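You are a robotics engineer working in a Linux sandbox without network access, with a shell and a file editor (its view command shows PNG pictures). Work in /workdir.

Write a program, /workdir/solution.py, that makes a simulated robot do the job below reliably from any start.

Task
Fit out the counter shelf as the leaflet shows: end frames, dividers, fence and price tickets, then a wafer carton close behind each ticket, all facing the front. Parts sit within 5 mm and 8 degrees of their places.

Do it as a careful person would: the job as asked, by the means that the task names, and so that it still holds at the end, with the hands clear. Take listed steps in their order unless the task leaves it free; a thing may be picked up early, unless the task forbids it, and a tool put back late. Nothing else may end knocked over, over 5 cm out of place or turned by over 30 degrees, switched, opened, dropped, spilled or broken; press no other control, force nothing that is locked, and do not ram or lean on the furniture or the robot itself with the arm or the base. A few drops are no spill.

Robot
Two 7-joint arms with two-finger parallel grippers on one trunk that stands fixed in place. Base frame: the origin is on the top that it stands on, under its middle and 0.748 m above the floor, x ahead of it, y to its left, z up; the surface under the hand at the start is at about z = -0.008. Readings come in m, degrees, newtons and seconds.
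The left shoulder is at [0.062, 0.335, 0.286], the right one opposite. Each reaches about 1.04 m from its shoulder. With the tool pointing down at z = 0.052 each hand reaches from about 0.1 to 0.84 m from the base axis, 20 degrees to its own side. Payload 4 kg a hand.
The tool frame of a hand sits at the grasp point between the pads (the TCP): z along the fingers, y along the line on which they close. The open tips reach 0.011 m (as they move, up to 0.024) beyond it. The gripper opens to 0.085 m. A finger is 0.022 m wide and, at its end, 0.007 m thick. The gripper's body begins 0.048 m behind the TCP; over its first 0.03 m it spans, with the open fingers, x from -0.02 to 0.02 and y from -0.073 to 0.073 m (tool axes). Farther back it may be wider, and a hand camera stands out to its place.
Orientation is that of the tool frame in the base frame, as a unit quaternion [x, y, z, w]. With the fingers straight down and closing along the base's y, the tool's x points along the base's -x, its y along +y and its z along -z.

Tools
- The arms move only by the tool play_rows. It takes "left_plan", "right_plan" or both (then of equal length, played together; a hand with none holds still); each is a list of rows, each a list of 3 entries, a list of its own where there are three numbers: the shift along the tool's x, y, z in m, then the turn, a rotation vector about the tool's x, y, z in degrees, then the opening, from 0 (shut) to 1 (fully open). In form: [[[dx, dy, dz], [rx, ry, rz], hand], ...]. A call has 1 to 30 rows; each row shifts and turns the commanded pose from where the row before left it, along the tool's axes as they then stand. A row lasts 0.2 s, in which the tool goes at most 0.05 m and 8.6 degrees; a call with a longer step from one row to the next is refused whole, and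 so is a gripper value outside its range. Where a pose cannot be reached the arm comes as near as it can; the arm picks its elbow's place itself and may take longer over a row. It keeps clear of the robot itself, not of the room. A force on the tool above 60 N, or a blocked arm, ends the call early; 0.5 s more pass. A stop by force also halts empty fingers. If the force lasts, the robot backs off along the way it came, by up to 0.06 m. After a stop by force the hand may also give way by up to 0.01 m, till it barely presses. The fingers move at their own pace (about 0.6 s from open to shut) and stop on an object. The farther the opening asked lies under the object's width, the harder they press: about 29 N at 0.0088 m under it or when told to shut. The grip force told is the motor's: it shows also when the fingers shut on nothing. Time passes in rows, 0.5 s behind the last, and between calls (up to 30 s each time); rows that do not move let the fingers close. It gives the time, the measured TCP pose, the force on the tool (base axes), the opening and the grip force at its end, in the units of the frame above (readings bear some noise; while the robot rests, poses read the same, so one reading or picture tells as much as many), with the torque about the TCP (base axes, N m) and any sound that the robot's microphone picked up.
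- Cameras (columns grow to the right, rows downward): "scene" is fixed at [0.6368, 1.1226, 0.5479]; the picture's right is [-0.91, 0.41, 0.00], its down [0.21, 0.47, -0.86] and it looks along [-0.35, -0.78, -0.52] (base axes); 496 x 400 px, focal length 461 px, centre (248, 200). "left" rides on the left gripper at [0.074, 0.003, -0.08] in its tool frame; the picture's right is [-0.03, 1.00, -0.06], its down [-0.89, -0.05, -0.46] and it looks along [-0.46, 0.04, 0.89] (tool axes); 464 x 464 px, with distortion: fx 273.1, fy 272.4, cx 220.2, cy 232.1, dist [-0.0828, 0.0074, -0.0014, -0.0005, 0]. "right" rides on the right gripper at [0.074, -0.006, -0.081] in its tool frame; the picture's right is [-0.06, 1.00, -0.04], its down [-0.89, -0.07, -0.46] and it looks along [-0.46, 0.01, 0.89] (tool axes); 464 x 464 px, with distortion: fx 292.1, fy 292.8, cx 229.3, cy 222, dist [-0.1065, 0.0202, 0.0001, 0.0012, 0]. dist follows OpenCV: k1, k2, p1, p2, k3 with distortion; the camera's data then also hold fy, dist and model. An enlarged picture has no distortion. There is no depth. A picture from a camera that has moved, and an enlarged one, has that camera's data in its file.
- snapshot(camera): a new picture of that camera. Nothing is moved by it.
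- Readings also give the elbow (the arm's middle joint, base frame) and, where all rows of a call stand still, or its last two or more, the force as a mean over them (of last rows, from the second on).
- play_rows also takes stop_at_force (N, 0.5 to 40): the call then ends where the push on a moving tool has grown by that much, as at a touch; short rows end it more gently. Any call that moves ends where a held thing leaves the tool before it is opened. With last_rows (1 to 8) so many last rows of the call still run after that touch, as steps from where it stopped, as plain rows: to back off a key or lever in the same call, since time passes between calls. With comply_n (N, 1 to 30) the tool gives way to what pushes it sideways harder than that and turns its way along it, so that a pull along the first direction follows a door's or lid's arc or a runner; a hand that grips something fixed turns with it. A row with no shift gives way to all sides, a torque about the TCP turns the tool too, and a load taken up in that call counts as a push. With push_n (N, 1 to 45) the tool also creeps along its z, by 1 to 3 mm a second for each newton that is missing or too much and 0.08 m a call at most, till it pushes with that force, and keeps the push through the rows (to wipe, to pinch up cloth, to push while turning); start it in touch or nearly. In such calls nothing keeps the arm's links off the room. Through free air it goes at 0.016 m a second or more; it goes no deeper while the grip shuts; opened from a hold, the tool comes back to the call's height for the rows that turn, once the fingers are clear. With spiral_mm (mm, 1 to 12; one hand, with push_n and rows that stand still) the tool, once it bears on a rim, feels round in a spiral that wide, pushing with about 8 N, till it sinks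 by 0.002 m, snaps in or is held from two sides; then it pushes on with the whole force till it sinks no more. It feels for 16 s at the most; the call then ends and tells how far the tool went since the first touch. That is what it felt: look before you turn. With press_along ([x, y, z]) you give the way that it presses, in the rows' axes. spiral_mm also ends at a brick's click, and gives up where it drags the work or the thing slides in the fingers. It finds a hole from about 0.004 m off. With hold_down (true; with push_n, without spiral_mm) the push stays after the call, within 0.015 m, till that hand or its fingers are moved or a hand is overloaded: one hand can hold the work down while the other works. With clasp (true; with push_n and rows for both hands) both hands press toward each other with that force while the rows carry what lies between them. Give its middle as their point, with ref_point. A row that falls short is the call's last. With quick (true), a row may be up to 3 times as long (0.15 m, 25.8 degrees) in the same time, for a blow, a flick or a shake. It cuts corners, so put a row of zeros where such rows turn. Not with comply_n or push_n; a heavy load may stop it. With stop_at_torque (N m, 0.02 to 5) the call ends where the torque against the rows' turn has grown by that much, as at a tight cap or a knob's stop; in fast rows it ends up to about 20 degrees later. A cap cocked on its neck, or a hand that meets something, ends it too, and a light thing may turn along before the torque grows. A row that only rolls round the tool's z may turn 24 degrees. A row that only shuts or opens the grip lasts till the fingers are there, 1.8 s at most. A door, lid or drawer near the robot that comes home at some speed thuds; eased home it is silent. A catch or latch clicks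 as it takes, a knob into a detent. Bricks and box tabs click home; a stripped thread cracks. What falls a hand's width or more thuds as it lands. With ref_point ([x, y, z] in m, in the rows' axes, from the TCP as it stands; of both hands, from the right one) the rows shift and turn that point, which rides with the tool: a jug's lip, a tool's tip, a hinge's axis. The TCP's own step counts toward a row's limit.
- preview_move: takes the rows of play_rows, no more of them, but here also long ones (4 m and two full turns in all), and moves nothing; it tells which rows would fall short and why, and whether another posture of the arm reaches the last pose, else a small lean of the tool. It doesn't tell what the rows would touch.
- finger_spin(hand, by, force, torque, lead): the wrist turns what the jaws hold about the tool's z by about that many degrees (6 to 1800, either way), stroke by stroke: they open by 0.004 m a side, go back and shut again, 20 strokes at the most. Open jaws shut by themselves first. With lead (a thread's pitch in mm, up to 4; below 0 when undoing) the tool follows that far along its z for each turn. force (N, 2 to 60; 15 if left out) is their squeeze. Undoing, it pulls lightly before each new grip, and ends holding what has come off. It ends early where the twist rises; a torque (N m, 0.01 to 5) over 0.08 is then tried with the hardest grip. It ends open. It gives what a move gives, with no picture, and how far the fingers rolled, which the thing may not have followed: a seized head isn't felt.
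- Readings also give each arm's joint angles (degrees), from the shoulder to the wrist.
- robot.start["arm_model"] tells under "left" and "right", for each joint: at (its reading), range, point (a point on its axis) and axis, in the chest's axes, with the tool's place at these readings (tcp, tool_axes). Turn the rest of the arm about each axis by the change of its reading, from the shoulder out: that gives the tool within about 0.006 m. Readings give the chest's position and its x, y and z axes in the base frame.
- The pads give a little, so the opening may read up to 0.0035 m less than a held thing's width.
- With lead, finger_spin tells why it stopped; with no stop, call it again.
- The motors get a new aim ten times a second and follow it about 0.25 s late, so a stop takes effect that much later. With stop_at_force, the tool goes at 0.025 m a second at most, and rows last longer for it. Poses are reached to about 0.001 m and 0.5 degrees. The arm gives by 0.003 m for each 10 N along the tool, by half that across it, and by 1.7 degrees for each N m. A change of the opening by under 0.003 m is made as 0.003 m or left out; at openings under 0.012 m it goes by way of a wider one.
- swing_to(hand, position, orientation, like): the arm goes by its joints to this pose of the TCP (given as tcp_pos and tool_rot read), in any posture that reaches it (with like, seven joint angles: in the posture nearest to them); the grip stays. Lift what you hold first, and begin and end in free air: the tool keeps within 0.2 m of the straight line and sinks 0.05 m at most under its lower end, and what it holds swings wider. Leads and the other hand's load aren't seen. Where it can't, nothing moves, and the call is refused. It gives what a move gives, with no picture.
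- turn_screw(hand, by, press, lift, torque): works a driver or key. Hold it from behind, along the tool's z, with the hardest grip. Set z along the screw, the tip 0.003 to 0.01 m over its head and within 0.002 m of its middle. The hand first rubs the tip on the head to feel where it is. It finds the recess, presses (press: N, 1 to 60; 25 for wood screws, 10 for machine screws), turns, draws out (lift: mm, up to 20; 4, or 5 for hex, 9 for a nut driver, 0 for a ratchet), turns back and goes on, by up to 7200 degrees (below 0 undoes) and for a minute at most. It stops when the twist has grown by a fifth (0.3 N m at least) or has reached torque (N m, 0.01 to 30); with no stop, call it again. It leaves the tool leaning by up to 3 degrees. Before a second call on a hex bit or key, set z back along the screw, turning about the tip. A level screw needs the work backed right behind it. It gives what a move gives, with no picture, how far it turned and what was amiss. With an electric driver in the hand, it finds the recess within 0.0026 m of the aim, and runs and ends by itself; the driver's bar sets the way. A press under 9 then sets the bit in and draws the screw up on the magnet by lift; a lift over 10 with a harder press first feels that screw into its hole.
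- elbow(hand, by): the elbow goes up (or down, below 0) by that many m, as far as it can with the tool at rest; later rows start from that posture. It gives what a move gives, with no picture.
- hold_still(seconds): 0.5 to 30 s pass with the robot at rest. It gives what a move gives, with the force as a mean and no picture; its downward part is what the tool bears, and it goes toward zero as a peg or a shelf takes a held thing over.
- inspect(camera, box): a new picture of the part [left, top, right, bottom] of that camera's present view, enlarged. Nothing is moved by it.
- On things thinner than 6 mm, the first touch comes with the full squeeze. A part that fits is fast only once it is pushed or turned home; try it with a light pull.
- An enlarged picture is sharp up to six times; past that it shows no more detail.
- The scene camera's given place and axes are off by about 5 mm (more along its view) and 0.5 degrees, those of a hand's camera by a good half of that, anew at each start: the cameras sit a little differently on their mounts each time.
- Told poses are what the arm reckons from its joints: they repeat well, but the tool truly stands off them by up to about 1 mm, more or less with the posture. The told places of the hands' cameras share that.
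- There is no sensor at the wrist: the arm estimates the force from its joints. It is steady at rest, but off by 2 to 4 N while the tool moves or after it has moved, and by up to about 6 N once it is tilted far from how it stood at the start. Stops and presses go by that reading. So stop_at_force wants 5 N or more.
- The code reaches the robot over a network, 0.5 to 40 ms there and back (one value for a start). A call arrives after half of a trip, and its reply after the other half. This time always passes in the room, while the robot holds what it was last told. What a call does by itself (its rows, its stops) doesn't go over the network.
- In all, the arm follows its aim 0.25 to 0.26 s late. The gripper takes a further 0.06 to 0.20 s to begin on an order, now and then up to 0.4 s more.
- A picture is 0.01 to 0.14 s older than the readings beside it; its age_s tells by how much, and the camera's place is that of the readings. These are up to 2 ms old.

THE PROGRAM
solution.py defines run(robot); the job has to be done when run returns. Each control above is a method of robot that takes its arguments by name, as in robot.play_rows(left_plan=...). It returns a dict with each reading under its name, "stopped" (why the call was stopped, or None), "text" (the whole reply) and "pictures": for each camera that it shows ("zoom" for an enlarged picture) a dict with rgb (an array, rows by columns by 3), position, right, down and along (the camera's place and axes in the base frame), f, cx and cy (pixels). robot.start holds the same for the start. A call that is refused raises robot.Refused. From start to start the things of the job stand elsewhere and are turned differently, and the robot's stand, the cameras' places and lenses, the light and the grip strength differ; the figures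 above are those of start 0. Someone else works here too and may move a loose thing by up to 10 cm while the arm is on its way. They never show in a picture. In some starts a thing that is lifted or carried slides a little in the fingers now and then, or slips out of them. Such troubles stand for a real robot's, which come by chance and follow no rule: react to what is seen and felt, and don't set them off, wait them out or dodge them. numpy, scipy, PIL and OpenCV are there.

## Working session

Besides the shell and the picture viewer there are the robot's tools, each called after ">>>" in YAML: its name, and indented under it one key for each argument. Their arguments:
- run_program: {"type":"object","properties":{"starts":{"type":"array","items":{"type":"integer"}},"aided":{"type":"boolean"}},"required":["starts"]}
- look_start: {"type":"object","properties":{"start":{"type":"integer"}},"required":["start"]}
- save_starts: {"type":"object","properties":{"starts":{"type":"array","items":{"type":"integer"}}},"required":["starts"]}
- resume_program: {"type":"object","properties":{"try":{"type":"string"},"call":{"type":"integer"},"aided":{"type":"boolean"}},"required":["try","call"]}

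Start 0 reads:
time: 0.0
left_tcp_pos: [0.4274, 0.458, 0.3417]
left_tool_rot: [0.0, 1.0, -0.001, 0.0]
left_contact_force: [0.0, 0.0, 0.0]
left_wrist_torque: [0.0, 0.0, 0.0]
left_grip_width: 0.0853
left_grip_force: 0.0
left_joint angles: [22.7, 13.9, 54.5, 89.3, -11.4, 82.7, -147.5]
left_elbow: [0.1611, 0.2961, 0.693]
right_tcp_pos: [0.3741, 0.0392, 0.3017]
right_tool_rot: [0.0, 1.0, 0.0, 0.0]
right_contact_force: [0.0, 0.0, 0.0]
right_wrist_torque: [0.0, 0.0, 0.0]
right_grip_width: 0.0853
right_grip_force: 0.2
right_joint angles: [49.5, 24.6, 0.1, 75.8, 0.0, 79.5, 130.6]
right_elbow: [0.1781, -0.1999, 0.6679]
chest position: [0.0001, -0.0, 0.2857]
chest axes: [[1.0, 0.0, 0.0], [0.0, 1.0, 0.0], [0.0, 0.0, 1.0]]
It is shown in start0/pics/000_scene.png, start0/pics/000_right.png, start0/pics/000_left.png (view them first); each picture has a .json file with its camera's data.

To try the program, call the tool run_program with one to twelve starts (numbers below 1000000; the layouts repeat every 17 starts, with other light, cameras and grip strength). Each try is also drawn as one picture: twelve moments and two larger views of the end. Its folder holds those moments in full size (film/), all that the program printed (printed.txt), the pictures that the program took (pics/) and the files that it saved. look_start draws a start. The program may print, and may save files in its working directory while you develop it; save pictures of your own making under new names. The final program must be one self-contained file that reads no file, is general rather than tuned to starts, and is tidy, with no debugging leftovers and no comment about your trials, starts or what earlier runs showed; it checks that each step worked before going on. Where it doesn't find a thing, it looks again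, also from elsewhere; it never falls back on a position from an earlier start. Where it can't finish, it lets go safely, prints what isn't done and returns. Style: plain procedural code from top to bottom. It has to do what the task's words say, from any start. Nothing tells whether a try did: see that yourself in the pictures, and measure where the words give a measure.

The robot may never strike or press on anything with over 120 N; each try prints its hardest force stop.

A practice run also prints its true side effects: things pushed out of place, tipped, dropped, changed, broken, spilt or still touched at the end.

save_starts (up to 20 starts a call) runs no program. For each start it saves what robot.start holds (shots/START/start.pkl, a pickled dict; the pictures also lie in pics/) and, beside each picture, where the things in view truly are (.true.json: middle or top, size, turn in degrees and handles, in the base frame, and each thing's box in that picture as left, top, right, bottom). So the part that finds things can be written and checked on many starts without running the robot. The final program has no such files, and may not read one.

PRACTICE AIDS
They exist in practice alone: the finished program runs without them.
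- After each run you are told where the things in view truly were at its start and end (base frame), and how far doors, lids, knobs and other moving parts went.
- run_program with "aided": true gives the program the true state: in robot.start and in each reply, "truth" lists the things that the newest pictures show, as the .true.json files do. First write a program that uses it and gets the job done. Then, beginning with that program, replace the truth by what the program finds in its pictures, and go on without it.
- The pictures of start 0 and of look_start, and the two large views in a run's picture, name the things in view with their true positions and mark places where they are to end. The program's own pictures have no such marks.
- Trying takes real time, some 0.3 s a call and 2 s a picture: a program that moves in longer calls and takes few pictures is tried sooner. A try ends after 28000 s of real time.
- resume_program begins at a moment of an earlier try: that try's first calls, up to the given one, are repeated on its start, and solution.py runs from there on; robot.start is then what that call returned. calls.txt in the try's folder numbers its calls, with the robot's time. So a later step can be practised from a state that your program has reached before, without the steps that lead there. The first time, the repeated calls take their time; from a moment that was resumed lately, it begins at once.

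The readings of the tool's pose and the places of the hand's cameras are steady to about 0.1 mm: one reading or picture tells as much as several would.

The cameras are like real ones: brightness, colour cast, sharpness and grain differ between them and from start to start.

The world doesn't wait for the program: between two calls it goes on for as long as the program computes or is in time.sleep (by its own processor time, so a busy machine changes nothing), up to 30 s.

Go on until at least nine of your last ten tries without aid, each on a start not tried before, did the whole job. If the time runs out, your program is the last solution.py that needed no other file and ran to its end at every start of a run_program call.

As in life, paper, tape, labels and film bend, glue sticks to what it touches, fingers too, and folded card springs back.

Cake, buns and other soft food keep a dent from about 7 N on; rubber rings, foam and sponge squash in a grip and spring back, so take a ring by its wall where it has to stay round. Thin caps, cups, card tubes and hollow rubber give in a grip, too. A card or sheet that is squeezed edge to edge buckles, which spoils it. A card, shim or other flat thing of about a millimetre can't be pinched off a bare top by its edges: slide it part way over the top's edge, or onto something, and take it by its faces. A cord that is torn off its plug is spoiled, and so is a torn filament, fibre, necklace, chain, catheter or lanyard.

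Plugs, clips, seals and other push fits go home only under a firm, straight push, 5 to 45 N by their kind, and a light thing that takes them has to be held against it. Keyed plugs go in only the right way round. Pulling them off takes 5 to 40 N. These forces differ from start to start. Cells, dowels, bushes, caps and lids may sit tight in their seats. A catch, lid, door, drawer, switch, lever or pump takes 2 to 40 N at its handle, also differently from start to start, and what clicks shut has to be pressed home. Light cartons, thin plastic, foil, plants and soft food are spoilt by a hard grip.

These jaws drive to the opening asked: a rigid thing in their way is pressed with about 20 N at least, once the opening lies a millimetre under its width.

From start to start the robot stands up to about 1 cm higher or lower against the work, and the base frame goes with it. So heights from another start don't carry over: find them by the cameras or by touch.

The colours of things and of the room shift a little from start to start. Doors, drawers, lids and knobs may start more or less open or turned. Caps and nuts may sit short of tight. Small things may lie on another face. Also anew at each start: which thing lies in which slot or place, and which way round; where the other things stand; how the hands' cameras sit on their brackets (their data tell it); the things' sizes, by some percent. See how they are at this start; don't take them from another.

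```bash
cd /workdir; ls -laR . | head -50; cat start0/pics/*.json; nproc; free -g; python3 -c "import cv2, scipy, numpy; print(cv2.__version__, scipy.__version__, numpy.__version__)"; pip list 2>/dev/null
```

```text
.:
total 16
drwxr-xr-x  4 agent agent 4096 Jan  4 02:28 .
drwxr-xr-x 22 root  root  4096 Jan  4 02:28 ..
drwxr-xr-x  2 agent agent 4096 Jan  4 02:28 pics
drwxr-xr-x  3 agent agent 4096 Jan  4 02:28 start0

./pics:
total 8
drwxr-xr-x 2 agent agent 4096 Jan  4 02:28 .
drwxr-xr-x 4 agent agent 4096 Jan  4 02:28 ..

./start0:
total 12
drwxr-xr-x 3 agent agent 4096 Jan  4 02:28 .
drwxr-xr-x 4 agent agent 4096 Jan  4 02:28 ..
drwxr-xr-x 2 agent agent 4096 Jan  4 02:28 pics

./start0/pics:
total 980
drwxr-xr-x 2 agent agent   4096 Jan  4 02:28 .
drwxr-xr-x 3 agent agent   4096 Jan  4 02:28 ..
-rw-r--r-- 1 agent agent    277 Jan  1  1970 000_left.json
-rw-r--r-- 1 agent agent 302119 Jan  1  1970 000_left.png
-rw-r--r-- 1 agent agent    275 Jan  1  1970 000_right.json
-rw-r--r-- 1 agent agent 365236 Jan  1  1970 000_right.png
-rw-r--r-- 1 agent agent    197 Jan  1  1970 000_scene.json
-rw-r--r-- 1 agent agent 307864 Jan  1  1970 000_scene.png
{"position": [0.354, 0.4614, 0.4217], "right": [0.0275, 0.9981, 0.0563], "down": [0.8859, -0.0504, 0.4611], "along": [0.4631, 0.0372, -0.8855], "f": 273.1, "cx": 220.2, "cy": 232.1, "fy": 272.4, "dist": [-0.0828, 0.0074, -0.0014, -0.0005, 0], "model": "radial", "age_s": 0.048}{"position": [0.301, 0.0338, 0.3824], "right": [0.0549, 0.9976, 0.0422], "down": [0.8875, -0.0681, 0.4557], "along": [0.4574, 0.0125, -0.8892], "f": 292.1, "cx": 229.3, "cy": 222.0, "fy": 292.8, "dist": [-0.1065, 0.0202, 0.0001, 0.0012, 0], "model": "radial", "age_s": 0.032}{"position": [0.6368, 1.1226, 0.5479], "right": [-0.9108, 0.413, 0.0], "down": [0.2137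, 0.4714, -0.8556], "along": [-0.3533, -0.7793, -0.5176], "f": 461.3, "cx": 248.0, "cy": 200.0, "age_s": 0.036}2
               total        used        free      shared  buff/cache   available
Mem:               3           0           3           0           0           3
Swap:              0           0           0
4.12.0 1.16.1 2.3.5
```

View /workdir/start0/pics/000_scene.png

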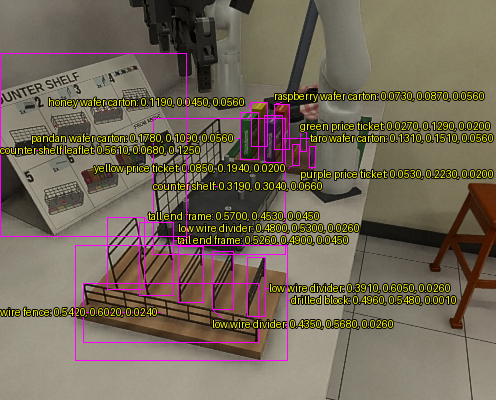

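View /workdir/start0/pics/000_right.png

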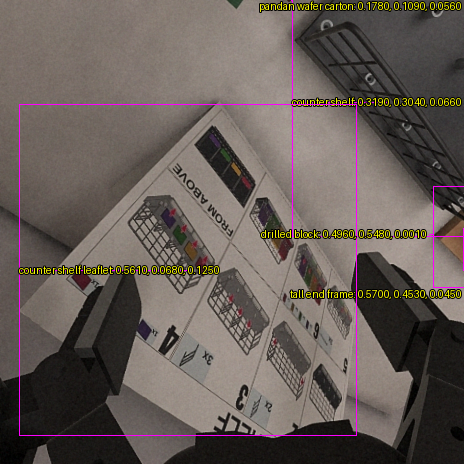

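View /workdir/start0/pics/000_left.png

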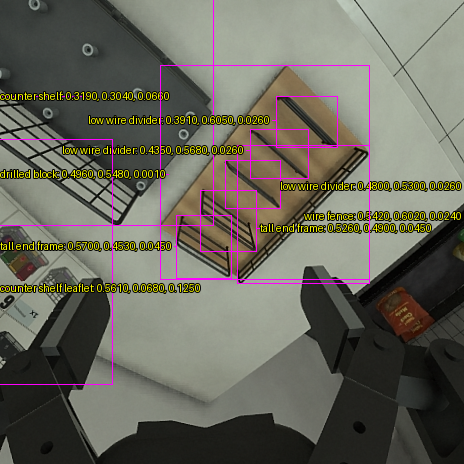

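>>> save_starts:
  starts: [0,1,2,3,4,5,6,7,8,9,10,11,12,13,14,15,16]

```text
shots/0: start.pkl, pics/000_scene.true.json, pics/000_right.true.json, pics/000_left.true.json
shots/1: start.pkl, pics/000_scene.true.json, pics/000_right.true.json, pics/000_left.true.json
shots/2: start.pkl, pics/000_scene.true.json, pics/000_right.true.json, pics/000_left.true.json
shots/3: start.pkl, pics/000_scene.true.json, pics/000_right.true.json, pics/000_left.true.json
shots/4: start.pkl, pics/000_scene.true.json, pics/000_right.true.json, pics/000_left.true.json
shots/5: start.pkl, pics/000_scene.true.json, pics/000_right.true.json, pics/000_left.true.json
shots/6: start.pkl, pics/000_scene.true.json, pics/000_right.true.json, pics/000_left.true.json
shots/7: start.pkl, pics/000_scene.true.json, pics/000_right.true.json, pics/000_left.true.json
shots/8: start.pkl, pics/000_scene.true.json, pics/000_right.true.json, pics/000_left.true.json
shots/9: start.pkl, pics/000_scene.true.json, pics/000_right.true.json, pics/000_left.true.json
shots/10: start.pkl, pics/000_scene.true.json, pics/000_right.true.json, pics/000_left.true.json
shots/11: start.pkl, pics/000_scene.true.json, pics/000_right.true.json, pics/000_left.true.json
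shots/12: start.pkl, pics/000_scene.true.json, pics/000_right.true.json, pics/000_left.true.json
shots/13: start.pkl, pics/000_scene.true.json, pics/000_right.true.json, pics/000_left.true.json
shots/14: start.pkl, pics/000_scene.true.json, pics/000_right.true.json, pics/000_left.true.json
shots/15: start.pkl, pics/000_scene.true.json, pics/000_right.true.json, pics/000_left.true.json
shots/16: start.pkl, pics/000_scene.true.json, pics/000_right.true.json, pics/000_left.true.json
```

>>> look_start:
  start: 0

```text
time: 0.0
left_tcp_pos: [0.4274, 0.458, 0.3417]
left_tool_rot: [0.0, 1.0, -0.001, 0.0]
left_contact_force: [0.0, 0.0, 0.0]
left_wrist_torque: [0.0, 0.0, 0.0]
left_grip_width: 0.0853
left_grip_force: 0.0
left_joint angles: [22.7, 13.9, 54.5, 89.3, -11.4, 82.7, -147.5]
left_elbow: [0.1611, 0.2961, 0.693]
right_tcp_pos: [0.3741, 0.0392, 0.3017]
right_tool_rot: [0.0, 1.0, 0.0, 0.0]
right_contact_force: [0.0, 0.0, 0.0]
right_wrist_torque: [0.0, 0.0, 0.0]
right_grip_width: 0.0853
right_grip_force: 0.2
right_joint angles: [49.5, 24.6, 0.1, 75.8, 0.0, 79.5, 130.6]
right_elbow: [0.1781, -0.1999, 0.6679]
chest position: [0.0001, -0.0, 0.2857]
chest axes: [[1.0, 0.0, 0.0], [0.0, 1.0, 0.0], [0.0, 0.0, 1.0]]
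pictures: runs/002_start0/pics/000_scene.png, runs/002_start0/pics/000_right.png, runs/002_start0/pics/000_left.png
```

```bash
cd /workdir; ls shots/0/pics; cat shots/0/pics/000_scene.true.json; echo; python3 -c "
import pickle
d=pickle.load(open('shots/0/start.pkl','rb'))
for k,v in d.items():
    if k=='pictures':
        for c,p in v.items(): print(c,{a:(b if a!='rgb' else b.shape) for a,b in p.items()})
    else: print(k,repr(v))
"
```

```text
000_left.json
000_left.png
000_left.true.json
000_right.json
000_right.png
000_right.true.json
000_scene.json
000_scene.png
000_scene.true.json
{"time_s": 0.0, "things": [{"name": "counter shelf", "centre": [0.319, 0.304, 0.066], "size": [0.324, 0.177, 0.149], "yaw": -134.0, "tilt": 0, "foot_top_z": [-0.008, 0.141], "box": [153, 118, 285, 254]}, {"name": "wire fence", "centre": [0.542, 0.602, 0.024], "size": [0.289, 0.004, 0.057], "yaw": -40.0, "tilt": 2, "foot_top_z": [-0.004, 0.053], "box": [83, 283, 258, 342]}, {"name": "tall end frame", "centre": [0.57, 0.453, 0.045], "size": [0.1, 0.004, 0.098], "yaw": -130.0, "tilt": 3, "foot_top_z": [-0.004, 0.094], "box": [107, 217, 144, 289]}, {"name": "tall end frame", "centre": [0.526, 0.49, 0.045], "size": [0.1, 0.004, 0.098], "yaw": -130.0, "tilt": 3, "foot_top_z": [-0.004, 0.094], "box": [139, 222, 173, 295]}, {"name": "low wire divider", "centre": [0.48, 0.53, 0.026], "size": [0.1, 0.004, 0.06], "yaw": -130.0, "tilt": 2, "foot_top_z": [-0.004, 0.056], "box": [178, 246, 203, 302]}, {"name": "low wire divider", "centre": [0.435, 0.568, 0.026], "size": [0.1, 0.004, 0.06], "yaw": -130.0, "tilt": 2, "foot_top_z": [-0.004, 0.056], "box": [212, 251, 233, 309]}, {"name": "low wire divider", "centre": [0.391, 0.605, 0.026], "size": [0.1, 0.004, 0.06], "yaw": -130.0, "tilt": 2, "foot_top_z":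 [-0.004, 0.056], "box": [247, 257, 265, 316]}, {"name": "raspberry wafer carton", "centre": [0.073, 0.087, 0.056], "size": [0.058, 0.029, 0.121], "yaw": 48.0, "tilt": 0, "foot_top_z": [-0.004, 0.117], "box": [274, 104, 289, 149]}, {"name": "yellow price ticket", "centre": [0.085, 0.194, 0.02], "size": [0.058, 0.003, 0.048], "yaw": 48.0, "tilt": 0, "foot_top_z": [-0.004, 0.044], "box": [292, 144, 299, 165]}, {"name": "honey wafer carton", "centre": [0.119, 0.045, 0.056], "size": [0.058, 0.029, 0.121], "yaw": 48.0, "tilt": 0, "foot_top_z": [-0.004, 0.117], "box": [251, 102, 267, 146]}, {"name": "green price ticket", "centre": [0.027, 0.129, 0.02], "size": [0.058, 0.003, 0.048], "yaw": 48.0, "tilt": 0, "foot_top_z": [-0.004, 0.044], "box": [300, 132, 306, 151]}, {"name": "pandan wafer carton", "centre": [0.178, 0.109, 0.056], "size": [0.058, 0.029, 0.121], "yaw": -132.0, "tilt": 0, "foot_top_z": [-0.004, 0.117], "box": [240, 112, 258, 159]}, {"name": "purple price ticket", "centre": [0.053, 0.223, 0.02], "size": [0.058, 0.003, 0.048], "yaw": 48.0, "tilt": 0, "foot_top_z": [-0.004, 0.044], "box": [309, 146, 315, 167]}, {"name": "taro wafer carton", "centre": [0.131, 0.151, 0.056], "size": [0.058, 0.029, 0.121], "yaw": -133.0, "tilt": 0, "foot_top_z": [-0.004, 0.117], "box": [264, 115, 282, 162]}, {"name": "counter shelf leaflet", "centre": [0.561, 0.068, 0.125], "size": [0.42, 0.193, 0.265], "yaw": -147.0, "tilt": 0, "foot_top_z": [-0.008, 0.257], "box": [0, 53, 186, 236]}, {"name": "drilled block", "centre": [0.496, 0.548, 0.001], "size": [0.183, 0.309, 0.017], "yaw": -130.0, "tilt": 0, "foot_top_z": [-0.008, 0.009], "box": [75, 245, 287, 360]}]}
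stopped None
text 'time: 0.0\nleft_tcp_pos: [0.4274, 0.458, 0.3417]\nleft_tool_rot: [0.0, 1.0, -0.001, 0.0]\nleft_contact_force: [0.0, 0.0, 0.0]\nleft_wrist_torque: [0.0, 0.0, 0.0]\nleft_grip_width: 0.0853\nleft_grip_force: 0.0\nleft_joint angles: [22.7, 13.9, 54.5, 89.3, -11.4, 82.7, -147.5]\nleft_elbow: [0.1611, 0.2961, 0.693]\nright_tcp_pos: [0.3741, 0.0392, 0.3017]\nright_tool_rot: [0.0, 1.0, 0.0, 0.0]\nright_contact_force: [0.0, 0.0, 0.0]\nright_wrist_torque: [0.0, 0.0, 0.0]\nright_grip_width: 0.0853\nright_grip_force: 0.2\nright_joint angles: [49.5, 24.6, 0.1, 75.8, 0.0, 79.5, 130.6]\nright_elbow: [0.1781, -0.1999, 0.6679]\nchest position: [0.0001, -0.0, 0.2857]\nchest axes: [[1.0, 0.0, 0.0], [0.0, 1.0, 0.0], [0.0, 0.0, 1.0]]'
time 0.0
left_tcp_pos [0.4274, 0.458, 0.3417]
left_tool_rot [0.0, 1.0, -0.001, 0.0]
left_contact_force [0.0, 0.0, 0.0]
left_wrist_torque [0.0, 0.0, 0.0]
left_grip_width 0.0853
left_grip_force 0.0
left_joint angles [22.7, 13.9, 54.5, 89.3, -11.4, 82.7, -147.5]
left_elbow [0.1611, 0.2961, 0.693]
right_tcp_pos [0.3741, 0.0392, 0.3017]
right_tool_rot [0.0, 1.0, 0.0, 0.0]
right_contact_force [0.0, 0.0, 0.0]
right_wrist_torque [0.0, 0.0, 0.0]
right_grip_width 0.0853
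right_grip_force 0.2
right_joint angles [49.5, 24.6, 0.1, 75.8, 0.0, 79.5, 130.6]
right_elbow [0.1781, -0.1999, 0.6679]
chest position [0.0001, -0.0, 0.2857]
chest axes [[1.0, 0.0, 0.0], [0.0, 1.0, 0.0], [0.0, 0.0, 1.0]]
scene {'position': array([0.6368, 1.1226, 0.5479]), 'right': array([-0.9108,  0.413 ,  0.    ]), 'down': array([ 0.2137,  0.4714, -0.8556]), 'along': array([-0.3533, -0.7793, -0.5176]), 'f': 461.3, 'cx': 248.0, 'cy': 200.0, 'age_s': 0.036, 'rgb': (400, 496, 3)}
right {'position': array([0.301 , 0.0338, 0.3824]), 'right': array([0.0549, 0.9976, 0.0422]), 'down': array([ 0.8875, -0.0681,  0.4557]), 'along': array([ 0.4574,  0.0125, -0.8892]), 'f': 292.1, 'cx': 229.3, 'cy': 222.0, 'fy': 292.8, 'dist': array([-1.065e-01,  2.020e-02,  1.000e-04,  1.200e-03,  0.000e+00]), 'model': 'radial', 'age_s': 0.032, 'rgb': (464, 464, 3)}
left {'position': array([0.354 , 0.4614, 0.4217]), 'right': array([0.0275, 0.9981, 0.0563]), 'down': array([ 0.8859, -0.0504,  0.4611]), 'along': array([ 0.4631,  0.0372, -0.8855]), 'f': 273.1, 'cx': 220.2, 'cy': 232.1, 'fy': 272.4, 'dist': array([-0.0828,  0.0074, -0.0014, -0.0005,  0.    ]), 'model': 'radial', 'age_s': 0.048, 'rgb': (464, 464, 3)}
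arm_model {'left': {'at': [22.65, 13.95, 54.49, 89.32, -11.45, 82.69, -147.47], 'range': [[-175.0, 175.0], [-126.0, 126.0], [-175.0, 175.0], [2.0, 145.0], [-175.0, 175.0], [-117.0, 117.0], [-175.0, 175.0]], 'point': [[0.06, 0.33, -0.1283], [0.0621, 0.335, 0.0], [0.1113, 0.3213, 0.2042], [0.1613, 0.2964, 0.4071], [0.3389, 0.4022, 0.3791], [0.4275, 0.4585, 0.3655], [0.4275, 0.4582, 0.1981]], 'axis': [[0.0, 0.0, -1.0], [0.3851, 0.9229, 0.0], [0.2224, -0.0928, 0.9705], [-0.5054, 0.8403, 0.1962], [0.8363, 0.533, -0.1284], [-0.5375, 0.8432, -0.0006], [-0.0007, -0.0011, -1.0]], 'slides': [False, False, False, False, False, False, False], 'tcp': [0.4274, 0.458, 0.056], 'tool_axes': [[-1.0, 0.0001, 0.0007], [0.0001, 1.0, -0.0011], [-0.0007, -0.0011, -1.0]]}, 'right': {'at': [49.52, 24.61, 0.12, 75.83, -0.05, 79.49, 130.61], 'range': [[-175.0, 175.0], [-126.0, 126.0], [-175.0, 175.0], [2.0, 145.0], [-175.0, 175.0], [-117.0, 117.0], [-175.0, 175.0]], 'point': [[0.06, -0.33, -0.1283], [0.0641, -0.3335, 0.0], [0.1258, -0.271, 0.1913], [0.1779, -0.2002, 0.3826], [0.3064, -0.0404, 0.3448], [0.374, 0.0388, 0.3256], [0.374, 0.0391, 0.1581]], 'axis': [[0.0, 0.0, 1.0], [-0.7606, 0.6492, 0.0], [-0.2704, -0.3168, -0.9092], [-0.7595, 0.6506, -0.0008], [-0.6399, -0.7468, 0.1812], [-0.7594, 0.6507, 0.0], [-0.0007, -0.0009, 1.0]], 'slides': [False, False, False, False, False, False, False], 'tcp': [0.3741, 0.0392, 0.0161], 'tool_axes': [[-1.0, -0.0002, -0.0007], [-0.0002, 1.0, 0.0009], [0.0007, 0.0009, -1.0]]}}
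```

```bash
cd /workdir; mkdir -p tmp; python3 -c "
from PIL import Image
for part,r in enumerate([range(0,9),range(9,17)]):
  W=Image.new('RGB',(496*3,400*3))
  for k,i in enumerate(r):
    W.paste(Image.open(f'shots/{i}/pics/000_scene.png'),(496*(k%3),400*(k//3)))
  W.save(f'tmp/scenes{part}.png')
"
```

```text
(no output)
```

View /workdir/tmp/scenes0.png

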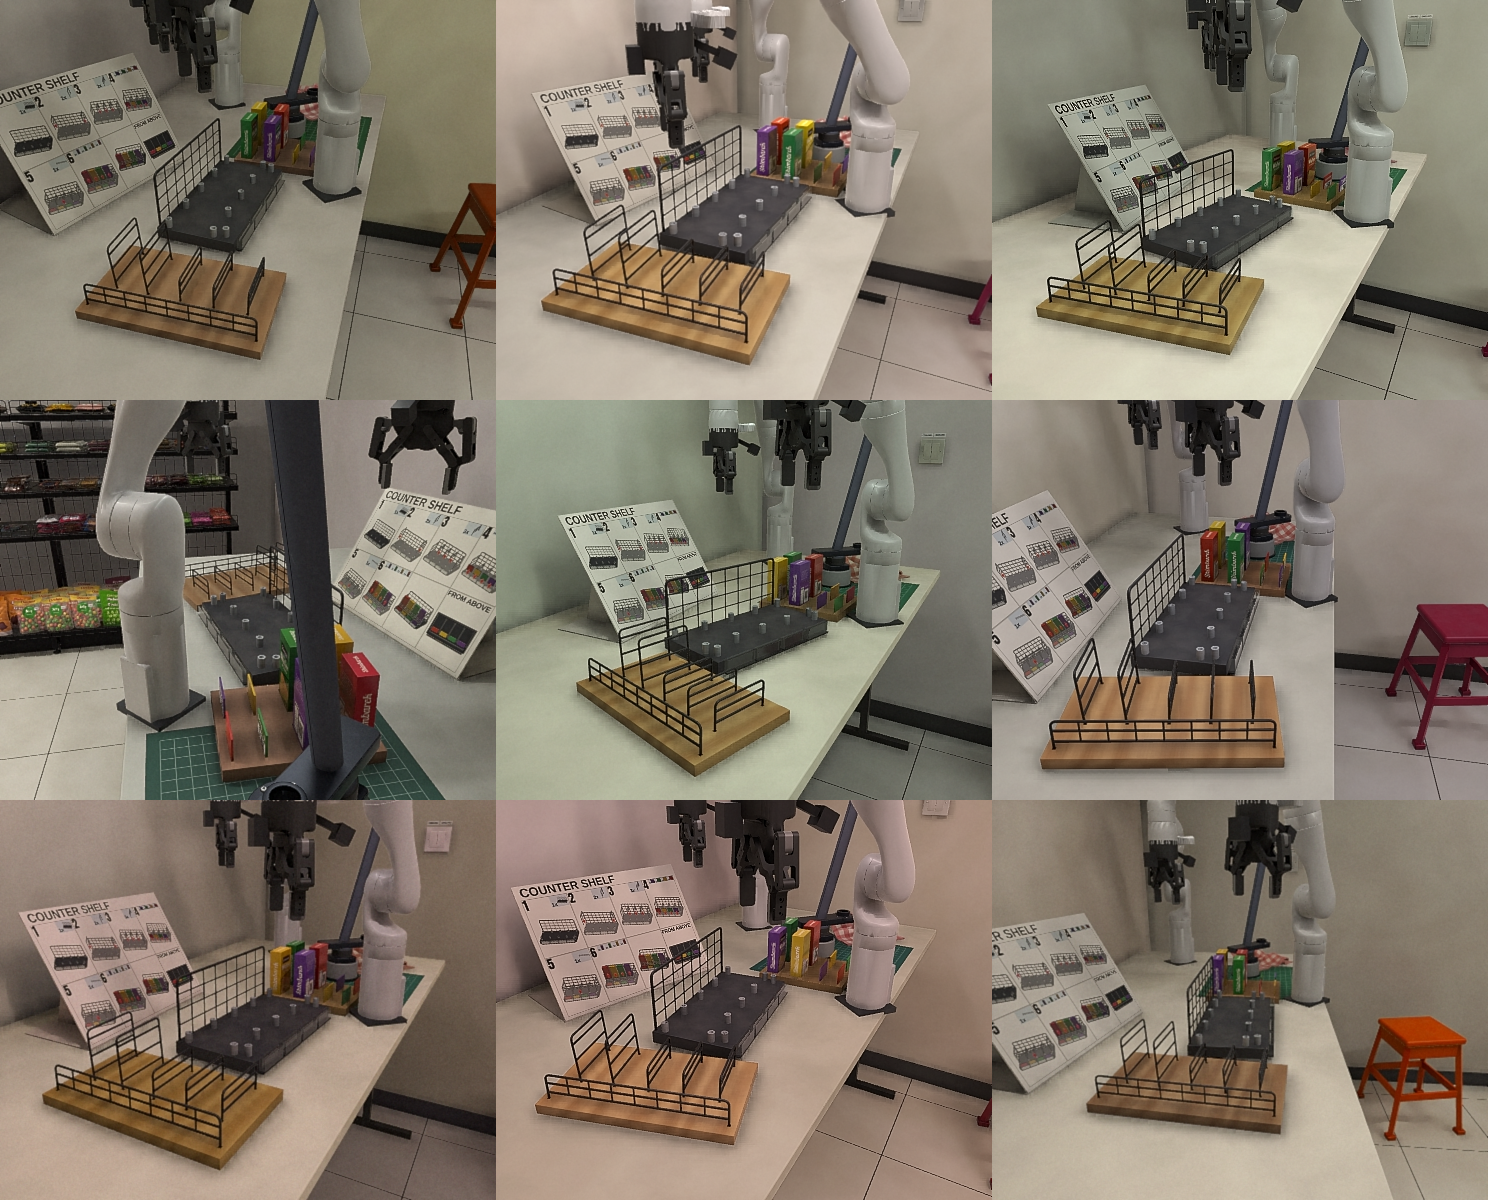

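View /workdir/tmp/scenes1.png

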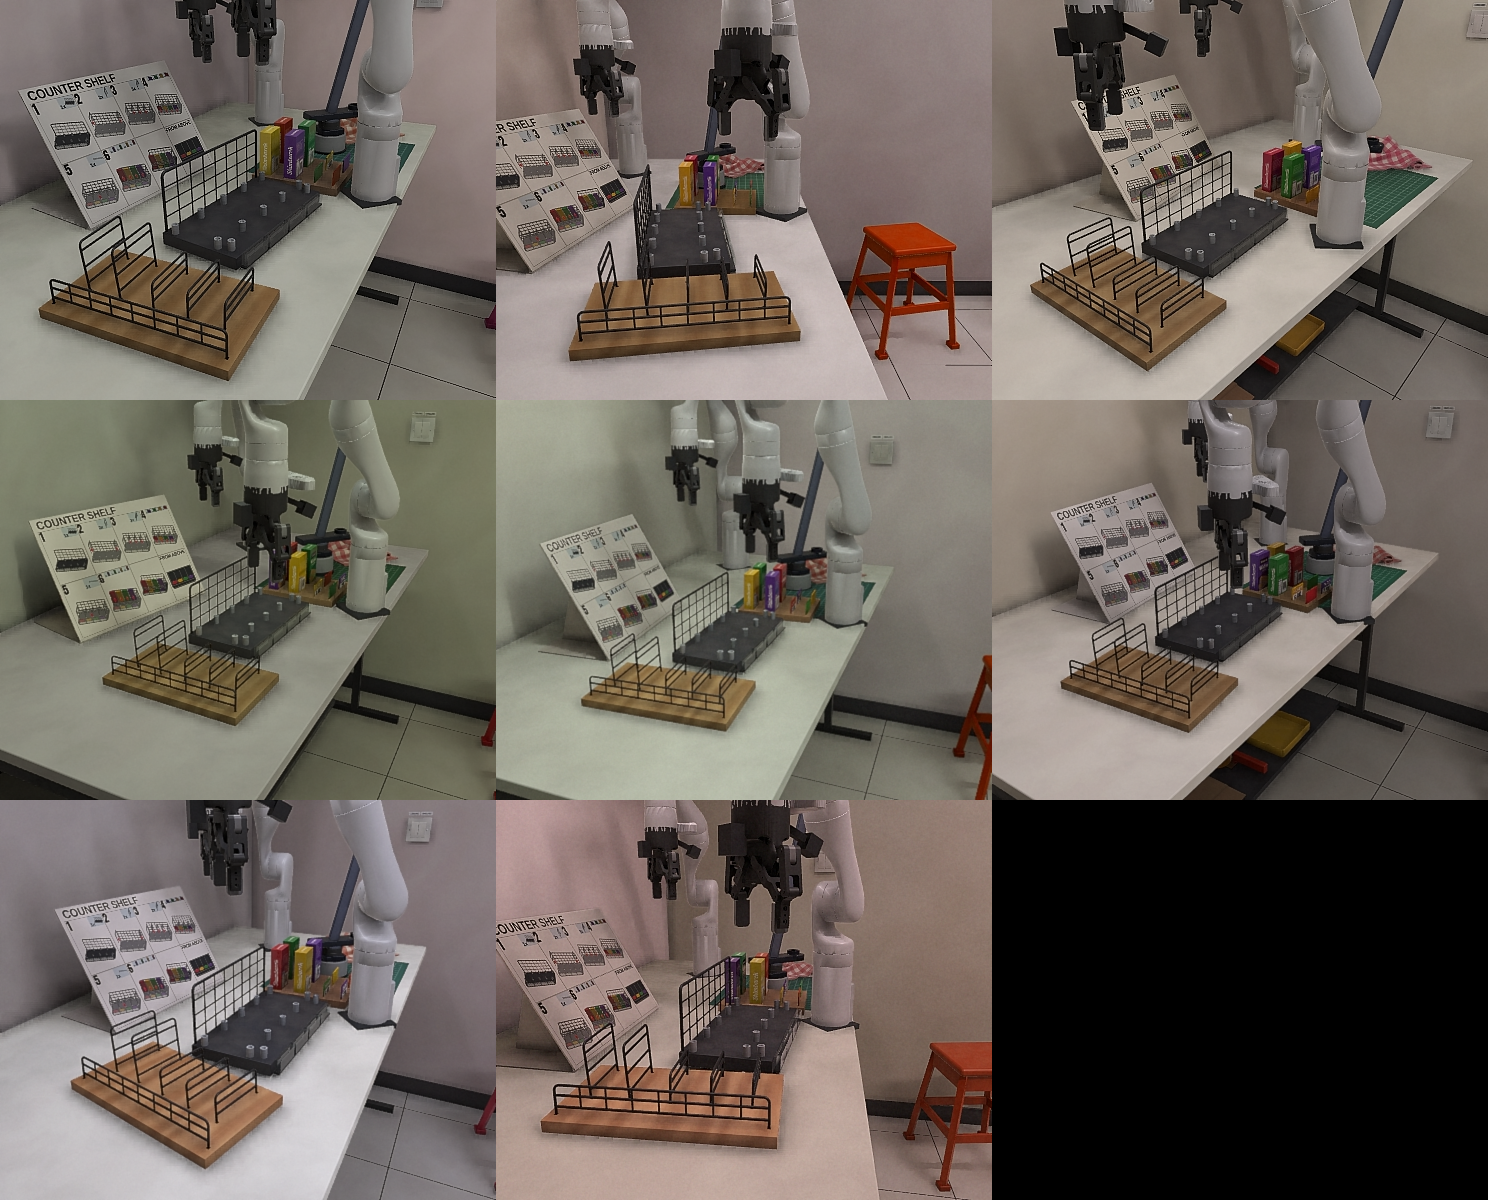

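```bash
cd /workdir; cat > tmp/tab.py <<'E'
import json,pickle,collections
rows=collections.defaultdict(list)
for i in range(17):
    seen={}
    for c in ['scene','left','right']:
        for t in json.load(open(f'shots/{i}/pics/000_{c}.true.json'))['things']:
            seen[(t['name'],tuple(t.get('centre',t.get('top',[]))))]=t
    for t in seen.values(): rows[t['name']].append((i,t))
for n,l in rows.items():
    print(n,len(l))
    if 'carton' in n and 'rasp' not in n: continue
    if 'ticket' in n and 'yellow' not in n: continue
    if 'divider' in n or 'frame' in n: l=l[::5]
    for i,t in l: print('  ',i,*[v for k,v in t.items() if k not in('name','box')])
for i in range(17):
    d=pickle.load(open(f'shots/{i}/start.pkl','rb'))
    print(i,d['left_tcp_pos'],d['right_tcp_pos'],d['chest position'],[ (d['pictures'][c]['f'],d['pictures'][c]['rgb'].shape[:2]) for c in d['pictures']])
E
python3 tmp/tab.py
```

```text
counter shelf 17
   0 [0.319, 0.304, 0.066] [0.324, 0.177, 0.149] -134.0 0 [-0.008, 0.141]
   1 [0.35, 0.327, 0.082] [0.358, 0.196, 0.164] -131.0 0 [0.0, 0.164]
   2 [0.389, 0.354, 0.069] [0.318, 0.174, 0.146] -136.0 0 [-0.004, 0.142]
   3 [0.342, 0.341, 0.07] [0.338, 0.185, 0.155] -122.0 0 [-0.007, 0.147]
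   4 [0.397, 0.38, 0.072] [0.332, 0.182, 0.152] -153.0 0 [-0.005, 0.148]
   5 [0.372, 0.354, 0.076] [0.358, 0.196, 0.164] -131.0 0 [-0.006, 0.159]
   6 [0.359, 0.369, 0.072] [0.347, 0.19, 0.159] -136.0 0 [-0.008, 0.151]
   7 [0.383, 0.273, 0.071] [0.333, 0.182, 0.153] -133.0 0 [-0.005, 0.148]
   8 [0.366, 0.354, 0.071] [0.331, 0.181, 0.152] -138.0 0 [-0.005, 0.147]
   9 [0.368, 0.366, 0.07] [0.329, 0.18, 0.151] -142.0 0 [-0.005, 0.146]
   10 [0.369, 0.299, 0.066] [0.33, 0.181, 0.151] -132.0 0 [-0.01, 0.141]
   11 [0.313, 0.338, 0.066] [0.314, 0.172, 0.144] -123.0 0 [-0.006, 0.138]
   12 [0.374, 0.317, 0.063] [0.318, 0.174, 0.146] -144.0 0 [-0.01, 0.136]
   13 [0.401, 0.351, 0.07] [0.312, 0.171, 0.143] -140.0 0 [-0.001, 0.142]
   14 [0.395, 0.342, 0.071] [0.316, 0.173, 0.145] -135.0 0 [-0.001, 0.144]
   15 [0.314, 0.343, 0.074] [0.341, 0.187, 0.156] -133.0 0 [-0.004, 0.152]
   16 [0.296, 0.336, 0.077] [0.343, 0.188, 0.157] -136.0 0 [-0.001, 0.156]
wire fence 17
   0 [0.542, 0.602, 0.024] [0.289, 0.004, 0.057] -40.0 2 [-0.004, 0.053]
   1 [0.589, 0.629, 0.035] [0.32, 0.004, 0.063] -36.0 2 [0.004, 0.067]
   2 [0.575, 0.656, 0.028] [0.284, 0.004, 0.056] -29.0 2 [0.0, 0.056]
   3 [0.581, 0.63, 0.026] [0.301, 0.004, 0.059] -25.0 2 [-0.003, 0.056]
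   4 [0.661, 0.638, 0.029] [0.296, 0.004, 0.058] -62.0 2 [-0.001, 0.058]
   5 [0.601, 0.67, 0.03] [0.32, 0.004, 0.063] -30.0 2 [-0.001, 0.062]
   6 [0.639, 0.643, 0.027] [0.31, 0.004, 0.061] -43.0 2 [-0.004, 0.057]
   7 [0.631, 0.541, 0.028] [0.297, 0.004, 0.058] -34.0 2 [-0.001, 0.058]
   8 [0.672, 0.557, 0.028] [0.296, 0.004, 0.058] -53.0 2 [-0.001, 0.057]
   9 [0.635, 0.636, 0.028] [0.294, 0.004, 0.058] -43.0 2 [-0.001, 0.057]
   10 [0.604, 0.561, 0.023] [0.294, 0.004, 0.058] -42.0 2 [-0.006, 0.052]
   11 [0.503, 0.63, 0.026] [0.281, 0.004, 0.055] -36.0 2 [-0.002, 0.053]
   12 [0.66, 0.546, 0.022] [0.284, 0.004, 0.056] -53.0 2 [-0.006, 0.05]
   13 [0.68, 0.581, 0.03] [0.278, 0.004, 0.055] -46.0 2 [0.002, 0.057]
   14 [0.643, 0.612, 0.03] [0.282, 0.004, 0.056] -43.0 2 [0.002, 0.058]
   15 [0.61, 0.575, 0.03] [0.304, 0.004, 0.06] -54.0 2 [0.0, 0.06]
   16 [0.596, 0.578, 0.033] [0.306, 0.004, 0.06] -39.0 2 [0.003, 0.063]
tall end frame 34
   0 [0.57, 0.453, 0.045] [0.1, 0.004, 0.098] -130.0 3 [-0.004, 0.094]
   2 [0.581, 0.545, 0.048] [0.098, 0.004, 0.097] -119.0 3 [0.0, 0.097]
   5 [0.661, 0.514, 0.053] [0.111, 0.004, 0.109] -120.0 3 [-0.001, 0.107]
   7 [0.627, 0.425, 0.05] [0.103, 0.004, 0.101] -124.0 3 [-0.001, 0.1]
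   10 [0.63, 0.409, 0.044] [0.102, 0.004, 0.1] -132.0 3 [-0.006, 0.094]
   12 [0.621, 0.443, 0.042] [0.098, 0.004, 0.097] -143.0 3 [-0.006, 0.09]
   15 [0.602, 0.416, 0.052] [0.105, 0.004, 0.103] -144.0 3 [0.0, 0.104]
low wire divider 51
   0 [0.48, 0.53, 0.026] [0.1, 0.004, 0.06] -130.0 2 [-0.004, 0.056]
   1 [0.422, 0.62, 0.037] [0.111, 0.004, 0.066] -126.0 2 [0.004, 0.07]
   3 [0.483, 0.565, 0.028] [0.104, 0.004, 0.062] -115.0 2 [-0.003, 0.059]
   5 [0.547, 0.58, 0.032] [0.111, 0.004, 0.066] -120.0 2 [-0.001, 0.065]
   6 [0.477, 0.653, 0.028] [0.107, 0.004, 0.064] -133.0 2 [-0.004, 0.06]
   8 [0.558, 0.542, 0.029] [0.102, 0.004, 0.061] -143.0 5 [-0.001, 0.06]
   10 [0.539, 0.489, 0.025] [0.102, 0.004, 0.061] -132.0 2 [-0.006, 0.055]
   11 [0.357, 0.621, 0.027] [0.097, 0.004, 0.058] -126.0 2 [-0.002, 0.056]
   13 [0.575, 0.558, 0.031] [0.097, 0.004, 0.058] -136.0 2 [0.002, 0.06]
   15 [0.529, 0.515, 0.032] [0.105, 0.004, 0.063] -144.0 2 [0.0, 0.063]
   16 [0.437, 0.578, 0.034] [0.106, 0.004, 0.063] -129.0 2 [0.003, 0.066]
raspberry wafer carton 17
   0 [0.073, 0.087, 0.056] [0.058, 0.029, 0.121] 48.0 0 [-0.004, 0.117]
   1 [0.165, 0.034, 0.071] [0.064, 0.032, 0.133] -130.0 0 [0.004, 0.137]
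   2 [0.122, 0.105, 0.059] [0.057, 0.028, 0.118] -132.0 0 [0.0, 0.118]
   3 [0.167, 0.046, 0.059] [0.06, 0.03, 0.126] 47.0 0 [-0.003, 0.122]
   4 [0.144, 0.147, 0.061] [0.059, 0.03, 0.124] 42.0 0 [-0.001, 0.123]
   5 [0.243, 0.139, 0.065] [0.064, 0.032, 0.133] 48.0 0 [-0.001, 0.132]
   6 [0.13, 0.122, 0.061] [0.062, 0.031, 0.129] 45.0 0 [-0.004, 0.125]
   7 [0.076, 0.089, 0.061] [0.059, 0.03, 0.124] 43.0 0 [-0.001, 0.123]
   8 [0.138, 0.125, 0.06] [0.059, 0.03, 0.123] 41.0 0 [-0.001, 0.122]
   9 [0.179, 0.085, 0.06] [0.059, 0.029, 0.123] 46.0 0 [-0.001, 0.121]
   10 [0.134, 0.065, 0.055] [0.059, 0.029, 0.123] 39.0 0 [-0.006, 0.117]
   11 [0.194, 0.105, 0.056] [0.056, 0.028, 0.117] 52.0 0 [-0.002, 0.115]
   12 [0.14, 0.064, 0.053] [0.057, 0.028, 0.118] 38.0 0 [-0.006, 0.112]
   13 [0.15, 0.144, 0.06] [0.056, 0.028, 0.116] -135.0 0 [0.002, 0.118]
   14 [0.142, 0.132, 0.061] [0.056, 0.028, 0.118] 40.0 0 [0.002, 0.12]
   15 [0.206, 0.11, 0.064] [0.061, 0.03, 0.127] 50.0 0 [0.0, 0.127]
   16 [0.084, 0.068, 0.066] [0.061, 0.031, 0.127] 49.0 0 [0.003, 0.13]
yellow price ticket 16
   0 [0.085, 0.194, 0.02] [0.058, 0.003, 0.048] 48.0 0 [-0.004, 0.044]
   1 [0.059, 0.124, 0.031] [0.064, 0.003, 0.053] 50.0 0 [0.004, 0.057]
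   2 [0.134, 0.209, 0.024] [0.057, 0.003, 0.047] 48.0 0 [0.0, 0.048]
   3 [0.132, 0.201, 0.022] [0.06, 0.003, 0.05] 47.0 0 [-0.003, 0.047]
   4 [0.102, 0.195, 0.024] [0.059, 0.003, 0.049] 42.0 0 [-0.001, 0.049]
   5 [0.04, 0.19, 0.025] [0.064, 0.003, 0.053] -131.0 0 [-0.001, 0.052]
   6 [0.147, 0.236, 0.022] [0.062, 0.003, 0.052] 46.0 0 [-0.004, 0.048]
   7 [0.032, 0.136, 0.024] [0.059, 0.003, 0.05] 43.0 0 [-0.001, 0.049]
   9 [0.088, 0.174, 0.023] [0.059, 0.003, 0.049] -134.0 0 [-0.001, 0.048]
   10 [0.124, 0.22, 0.019] [0.059, 0.003, 0.049] -141.0 0 [-0.006, 0.043]
   11 [0.098, 0.18, 0.021] [0.056, 0.003, 0.047] 52.0 0 [-0.002, 0.045]
   12 [0.131, 0.214, 0.017] [0.057, 0.003, 0.047] -142.0 0 [-0.006, 0.041]
   13 [0.077, 0.216, 0.026] [0.056, 0.003, 0.046] 46.0 0 [0.002, 0.049]
   14 [0.168, 0.234, 0.026] [0.056, 0.003, 0.047] -140.0 0 [0.002, 0.049]
   15 [0.046, 0.124, 0.026] [0.061, 0.003, 0.051] 50.0 0 [0.0, 0.051]
   16 [0.096, 0.181, 0.028] [0.061, 0.003, 0.051] -132.0 0 [0.003, 0.054]
honey wafer carton 17
green price ticket 13
pandan wafer carton 17
purple price ticket 14
taro wafer carton 17
counter shelf leaflet 10
   0 [0.561, 0.068, 0.125] [0.42, 0.193, 0.265] -147.0 0 [-0.008, 0.257]
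   2 [0.581, 0.077, 0.129] [0.42, 0.193, 0.265] -118.0 0 [-0.004, 0.262]
   4 [0.592, 0.098, 0.128] [0.42, 0.193, 0.265] -133.0 0 [-0.005, 0.261]
   7 [0.567, 0.005, 0.128] [0.42, 0.193, 0.265] -156.0 0 [-0.005, 0.26]
   8 [0.712, 0.13, 0.128] [0.42, 0.193, 0.265] -147.0 0 [-0.005, 0.26]
   9 [0.576, 0.083, 0.127] [0.42, 0.193, 0.265] -142.0 0 [-0.005, 0.26]
   10 [0.51, 0.004, 0.123] [0.42, 0.193, 0.265] -153.0 0 [-0.01, 0.256]
   11 [0.518, 0.051, 0.127] [0.42, 0.193, 0.265] -114.0 0 [-0.006, 0.26]
   15 [0.551, 0.045, 0.129] [0.42, 0.193, 0.265] -138.0 0 [-0.004, 0.261]
   16 [0.583, 0.092, 0.131] [0.42, 0.193, 0.265] -132.0 0 [-0.001, 0.264]
drilled block 12
   0 [0.496, 0.548, 0.001] [0.183, 0.309, 0.017] -130.0 0 [-0.008, 0.009]
   1 [0.542, 0.565, 0.009] [0.203, 0.341, 0.019] -126.0 0 [0.0, 0.019]
   3 [0.55, 0.563, 0.002] [0.191, 0.321, 0.018] -115.0 0 [-0.007, 0.011]
   5 [0.561, 0.602, 0.004] [0.202, 0.341, 0.019] -120.0 0 [-0.006, 0.014]
   6 [0.586, 0.587, 0.001] [0.196, 0.331, 0.019] -133.0 0 [-0.008, 0.011]
   8 [0.612, 0.512, 0.004] [0.187, 0.315, 0.018] -143.0 0 [-0.005, 0.013]
   10 [0.556, 0.507, -0.001] [0.186, 0.314, 0.018] -132.0 0 [-0.01, 0.008]
   11 [0.463, 0.574, 0.003] [0.178, 0.299, 0.017] -126.0 0 [-0.006, 0.011]
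   12 [0.604, 0.504, -0.001] [0.18, 0.303, 0.017] -143.0 0 [-0.01, 0.007]
   13 [0.631, 0.534, 0.007] [0.176, 0.297, 0.017] -136.0 0 [-0.001, 0.015]
   14 [0.596, 0.561, 0.007] [0.179, 0.301, 0.017] -133.0 0 [-0.001, 0.016]
   16 [0.549, 0.52, 0.008] [0.194, 0.326, 0.018] -129.0 0 [-0.001, 0.017]
red price ticket 13
delivery insert 3
   8 [0.161, 0.165, 0.005] [0.177, 0.217, 0.02] -139.0 0 [-0.005, 0.015]
   10 [0.12, 0.154, 0.0] [0.177, 0.216, 0.02] -141.0 0 [-0.01, 0.01]
   11 [0.109, 0.118, 0.004] [0.168, 0.206, 0.019] -128.0 0 [-0.006, 0.013]
0 [0.4274, 0.458, 0.3417] [0.3741, 0.0392, 0.3017] [0.0001, -0.0, 0.2857] [(461.3, (400, 496)), (292.1, (464, 464)), (273.1, (464, 464))]
1 [0.5215, 0.5432, 0.2675] [0.3763, 0.0042, 0.2616] [0.0001, -0.0001, 0.2858] [(465.0, (400, 496)), (247.4, (464, 464)), (257.5, (464, 464))]
2 [0.4251, 0.6209, 0.3364] [0.3687, 0.0745, 0.3231] [-0.0001, 0.0001, 0.2856] [(462.4, (400, 496)), (259.3, (464, 464)), (279.0, (464, 464))]
3 [0.4388, 0.57, 0.3103] [0.3694, 0.072, 0.329] [-0.0001, -0.0, 0.2857] [(457.0, (400, 496)), (276.0, (464, 464)), (270.4, (464, 464))]
4 [0.4032, 0.6198, 0.3476] [0.3717, 0.0599, 0.2994] [0.0001, -0.0, 0.2859] [(465.2, (400, 496)), (272.3, (464, 464)), (271.4, (464, 464))]
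5 [0.4074, 0.4613, 0.3492] [0.3701, 0.0695, 0.356] [-0.0002, -0.0002, 0.286] [(480.9, (400, 496)), (259.7, (464, 464)), (252.4, (464, 464))]
6 [0.3984, 0.613, 0.2988] [0.3689, 0.0716, 0.3391] [-0.0002, -0.0002, 0.2858] [(461.0, (400, 496)), (277.0, (464, 464)), (305.6, (464, 464))]
7 [0.4533, 0.5921, 0.3252] [0.3761, 0.0101, 0.2912] [-0.0001, -0.0001, 0.2859] [(450.2, (400, 496)), (288.1, (464, 464)), (282.4, (464, 464))]
8 [0.4432, 0.4865, 0.3342] [0.3697, 0.0687, 0.2911] [0.0001, -0.0001, 0.2858] [(383.9, (400, 496)), (252.7, (464, 464)), (254.2, (464, 464))]
9 [0.3869, 0.4321, 0.3436] [0.3747, 0.0363, 0.2868] [0.0001, -0.0, 0.2859] [(478.4, (400, 496)), (248.4, (464, 464)), (235.8, (464, 464))]
10 [0.4331, 0.5231, 0.2665] [0.3749, 0.0254, 0.2615] [-0.0, 0.0, 0.2857] [(427.0, (400, 496)), (284.3, (464, 464)), (292.5, (464, 464))]
11 [0.4674, 0.5551, 0.3151] [0.3748, 0.0359, 0.3525] [0.0, -0.0, 0.2858] [(451.3, (400, 496)), (263.9, (464, 464)), (274.9, (464, 464))]
12 [0.4901, 0.5936, 0.2422] [0.375, 0.028, 0.255] [0.0, 0.0, 0.2859] [(549.5, (400, 496)), (300.0, (464, 464)), (291.8, (464, 464))]
13 [0.4202, 0.5163, 0.2672] [0.3763, 0.004, 0.3085] [-0.0001, -0.0001, 0.2858] [(549.5, (400, 496)), (262.3, (464, 464)), (248.0, (464, 464))]
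14 [0.4471, 0.6294, 0.2506] [0.3756, 0.0247, 0.3144] [0.0001, 0.0, 0.2858] [(549.5, (400, 496)), (279.1, (464, 464)), (310.4, (464, 464))]
15 [0.4488, 0.5328, 0.3563] [0.3729, 0.0439, 0.3134] [0.0, 0.0003, 0.2858] [(451.4, (400, 496)), (311.7, (464, 464)), (280.8, (464, 464))]
16 [0.4499, 0.6029, 0.2828] [0.3696, 0.0708, 0.3004] [0.0001, -0.0, 0.2858] [(451.7, (400, 496)), (282.1, (464, 464)), (290.6, (464, 464))]
```

```bash
cd /workdir; cat > lib0.py <<'E'
import numpy as np, cv2, pickle
from scipy.spatial.transform import Rotation as Rot
S={}
def upd(r):
    S.update({k:v for k,v in r.items()}); return r
def pose(h): return np.array(S[h+'_tcp_pos']),Rot.from_quat(S[h+'_tool_rot']).as_matrix()
def down(psi,tilt=0,roll=0):
    a=np.radians(psi); x=np.array([np.cos(a),np.sin(a),0]); z=np.array([0,0,-1.])
    return np.c_[x,np.cross(z,x),z]@Rot.from_euler('y',-tilt,degrees=True).as_matrix()@Rot.from_euler('x',roll,degrees=True).as_matrix()
CMD={}
def rows_to(h,p,R,g,step=0.045,turn=8):
    p0,R0=CMD[h]
    rv=Rot.from_matrix(R0.T@R).as_rotvec()
    n=int(max(1,np.ceil(np.linalg.norm(p-p0)/step),np.ceil(np.degrees(np.linalg.norm(rv))/turn)))
    rows=[];Rc=R0
    for i in range(n):
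        rows.append([(Rc.T@(p-p0)/n).tolist(),np.degrees(rv/n).tolist(),g]); Rc=Rc@Rot.from_rotvec(rv/n).as_matrix()
    return rows
def move(robot,h,p,R,g=1,step=0.045,**kw):
    p=np.array(p,float)
    if h not in CMD: CMD[h]=pose(h)
    rows=rows_to(h,p,R,g,step)
    for i in range(0,len(rows),30):
        r=upd(robot.play_rows(**{h+'_plan':rows[i:i+30]},**kw))
    CMD[h]=(p,R)
    q,Q=pose(h)
    print(h,p.round(4),'err',((q-p)*1000).round(1),np.degrees(Rot.from_matrix(R.T@Q).as_rotvec()).round(2),r['stopped'],S[h+'_joint angles'],S[h+'_contact_force'],list(r.get('pictures',{})))
    return r
def save(name,pic):
    cv2.imwrite(name+'.png',pic['rgb'][:,:,::-1]); pickle.dump(pic,open(name+'.pkl','wb'))
E
cat lib0.py > solution.py; cat >> solution.py <<'E'
def run(robot):
    upd(robot.start)
    print([x for x in dir(robot) if not x.startswith('_')])
    print(robot.start.get('truth'))
    r=move(robot,'right',[0.3,-0.3,0.35],down(180))
    print(r['text'])
    r=move(robot,'left',[0.39,0.30,0.35],down(123,25))
    r=robot.snapshot(camera='left'); print(r['text']); save('leaf',r['pictures']['left'])
    for i,b in enumerate([[70,100,370,400],[60,110,220,270],[220,110,380,270],[60,230,220,390],[220,230,380,390]]):
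        r=robot.inspect(camera='left',box=b); print(r['text'],{k:(v if k!='rgb' else v.shape) for k,v in r['pictures']['zoom'].items()}); save(f'leafz{i}',r['pictures']['zoom'])
    r=move(robot,'left',[0.25,0.37,0.16],down(136,5))
    r=robot.snapshot(camera='left'); save('shelf',r['pictures']['left']); print(r.get('truth'))
    for i,b in enumerate([[20,120,220,320],[220,120,420,320],[150,120,290,260]]):
        r=robot.inspect(camera='left',box=b); save(f'shelfz{i}',r['pictures']['zoom'])
    r=move(robot,'left',[0.25,0.30,0.26],down(48,0))
    r=move(robot,'left',[0.18,0.19,0.22],down(48,0))
    r=robot.snapshot(camera='left'); save('tray',r['pictures']['left']); print(r.get('truth'))
    for i,b in enumerate([[70,80,370,380]]):
        r=robot.inspect(camera='left',box=b); save(f'trayz{i}',r['pictures']['zoom'])
    for i,b in enumerate([[220,80,340,200],[140,110,300,270]]):
        r=robot.inspect(camera='scene',box=b); save(f'scz{i}',r['pictures']['zoom'])
E
```

```text
(no output)
```

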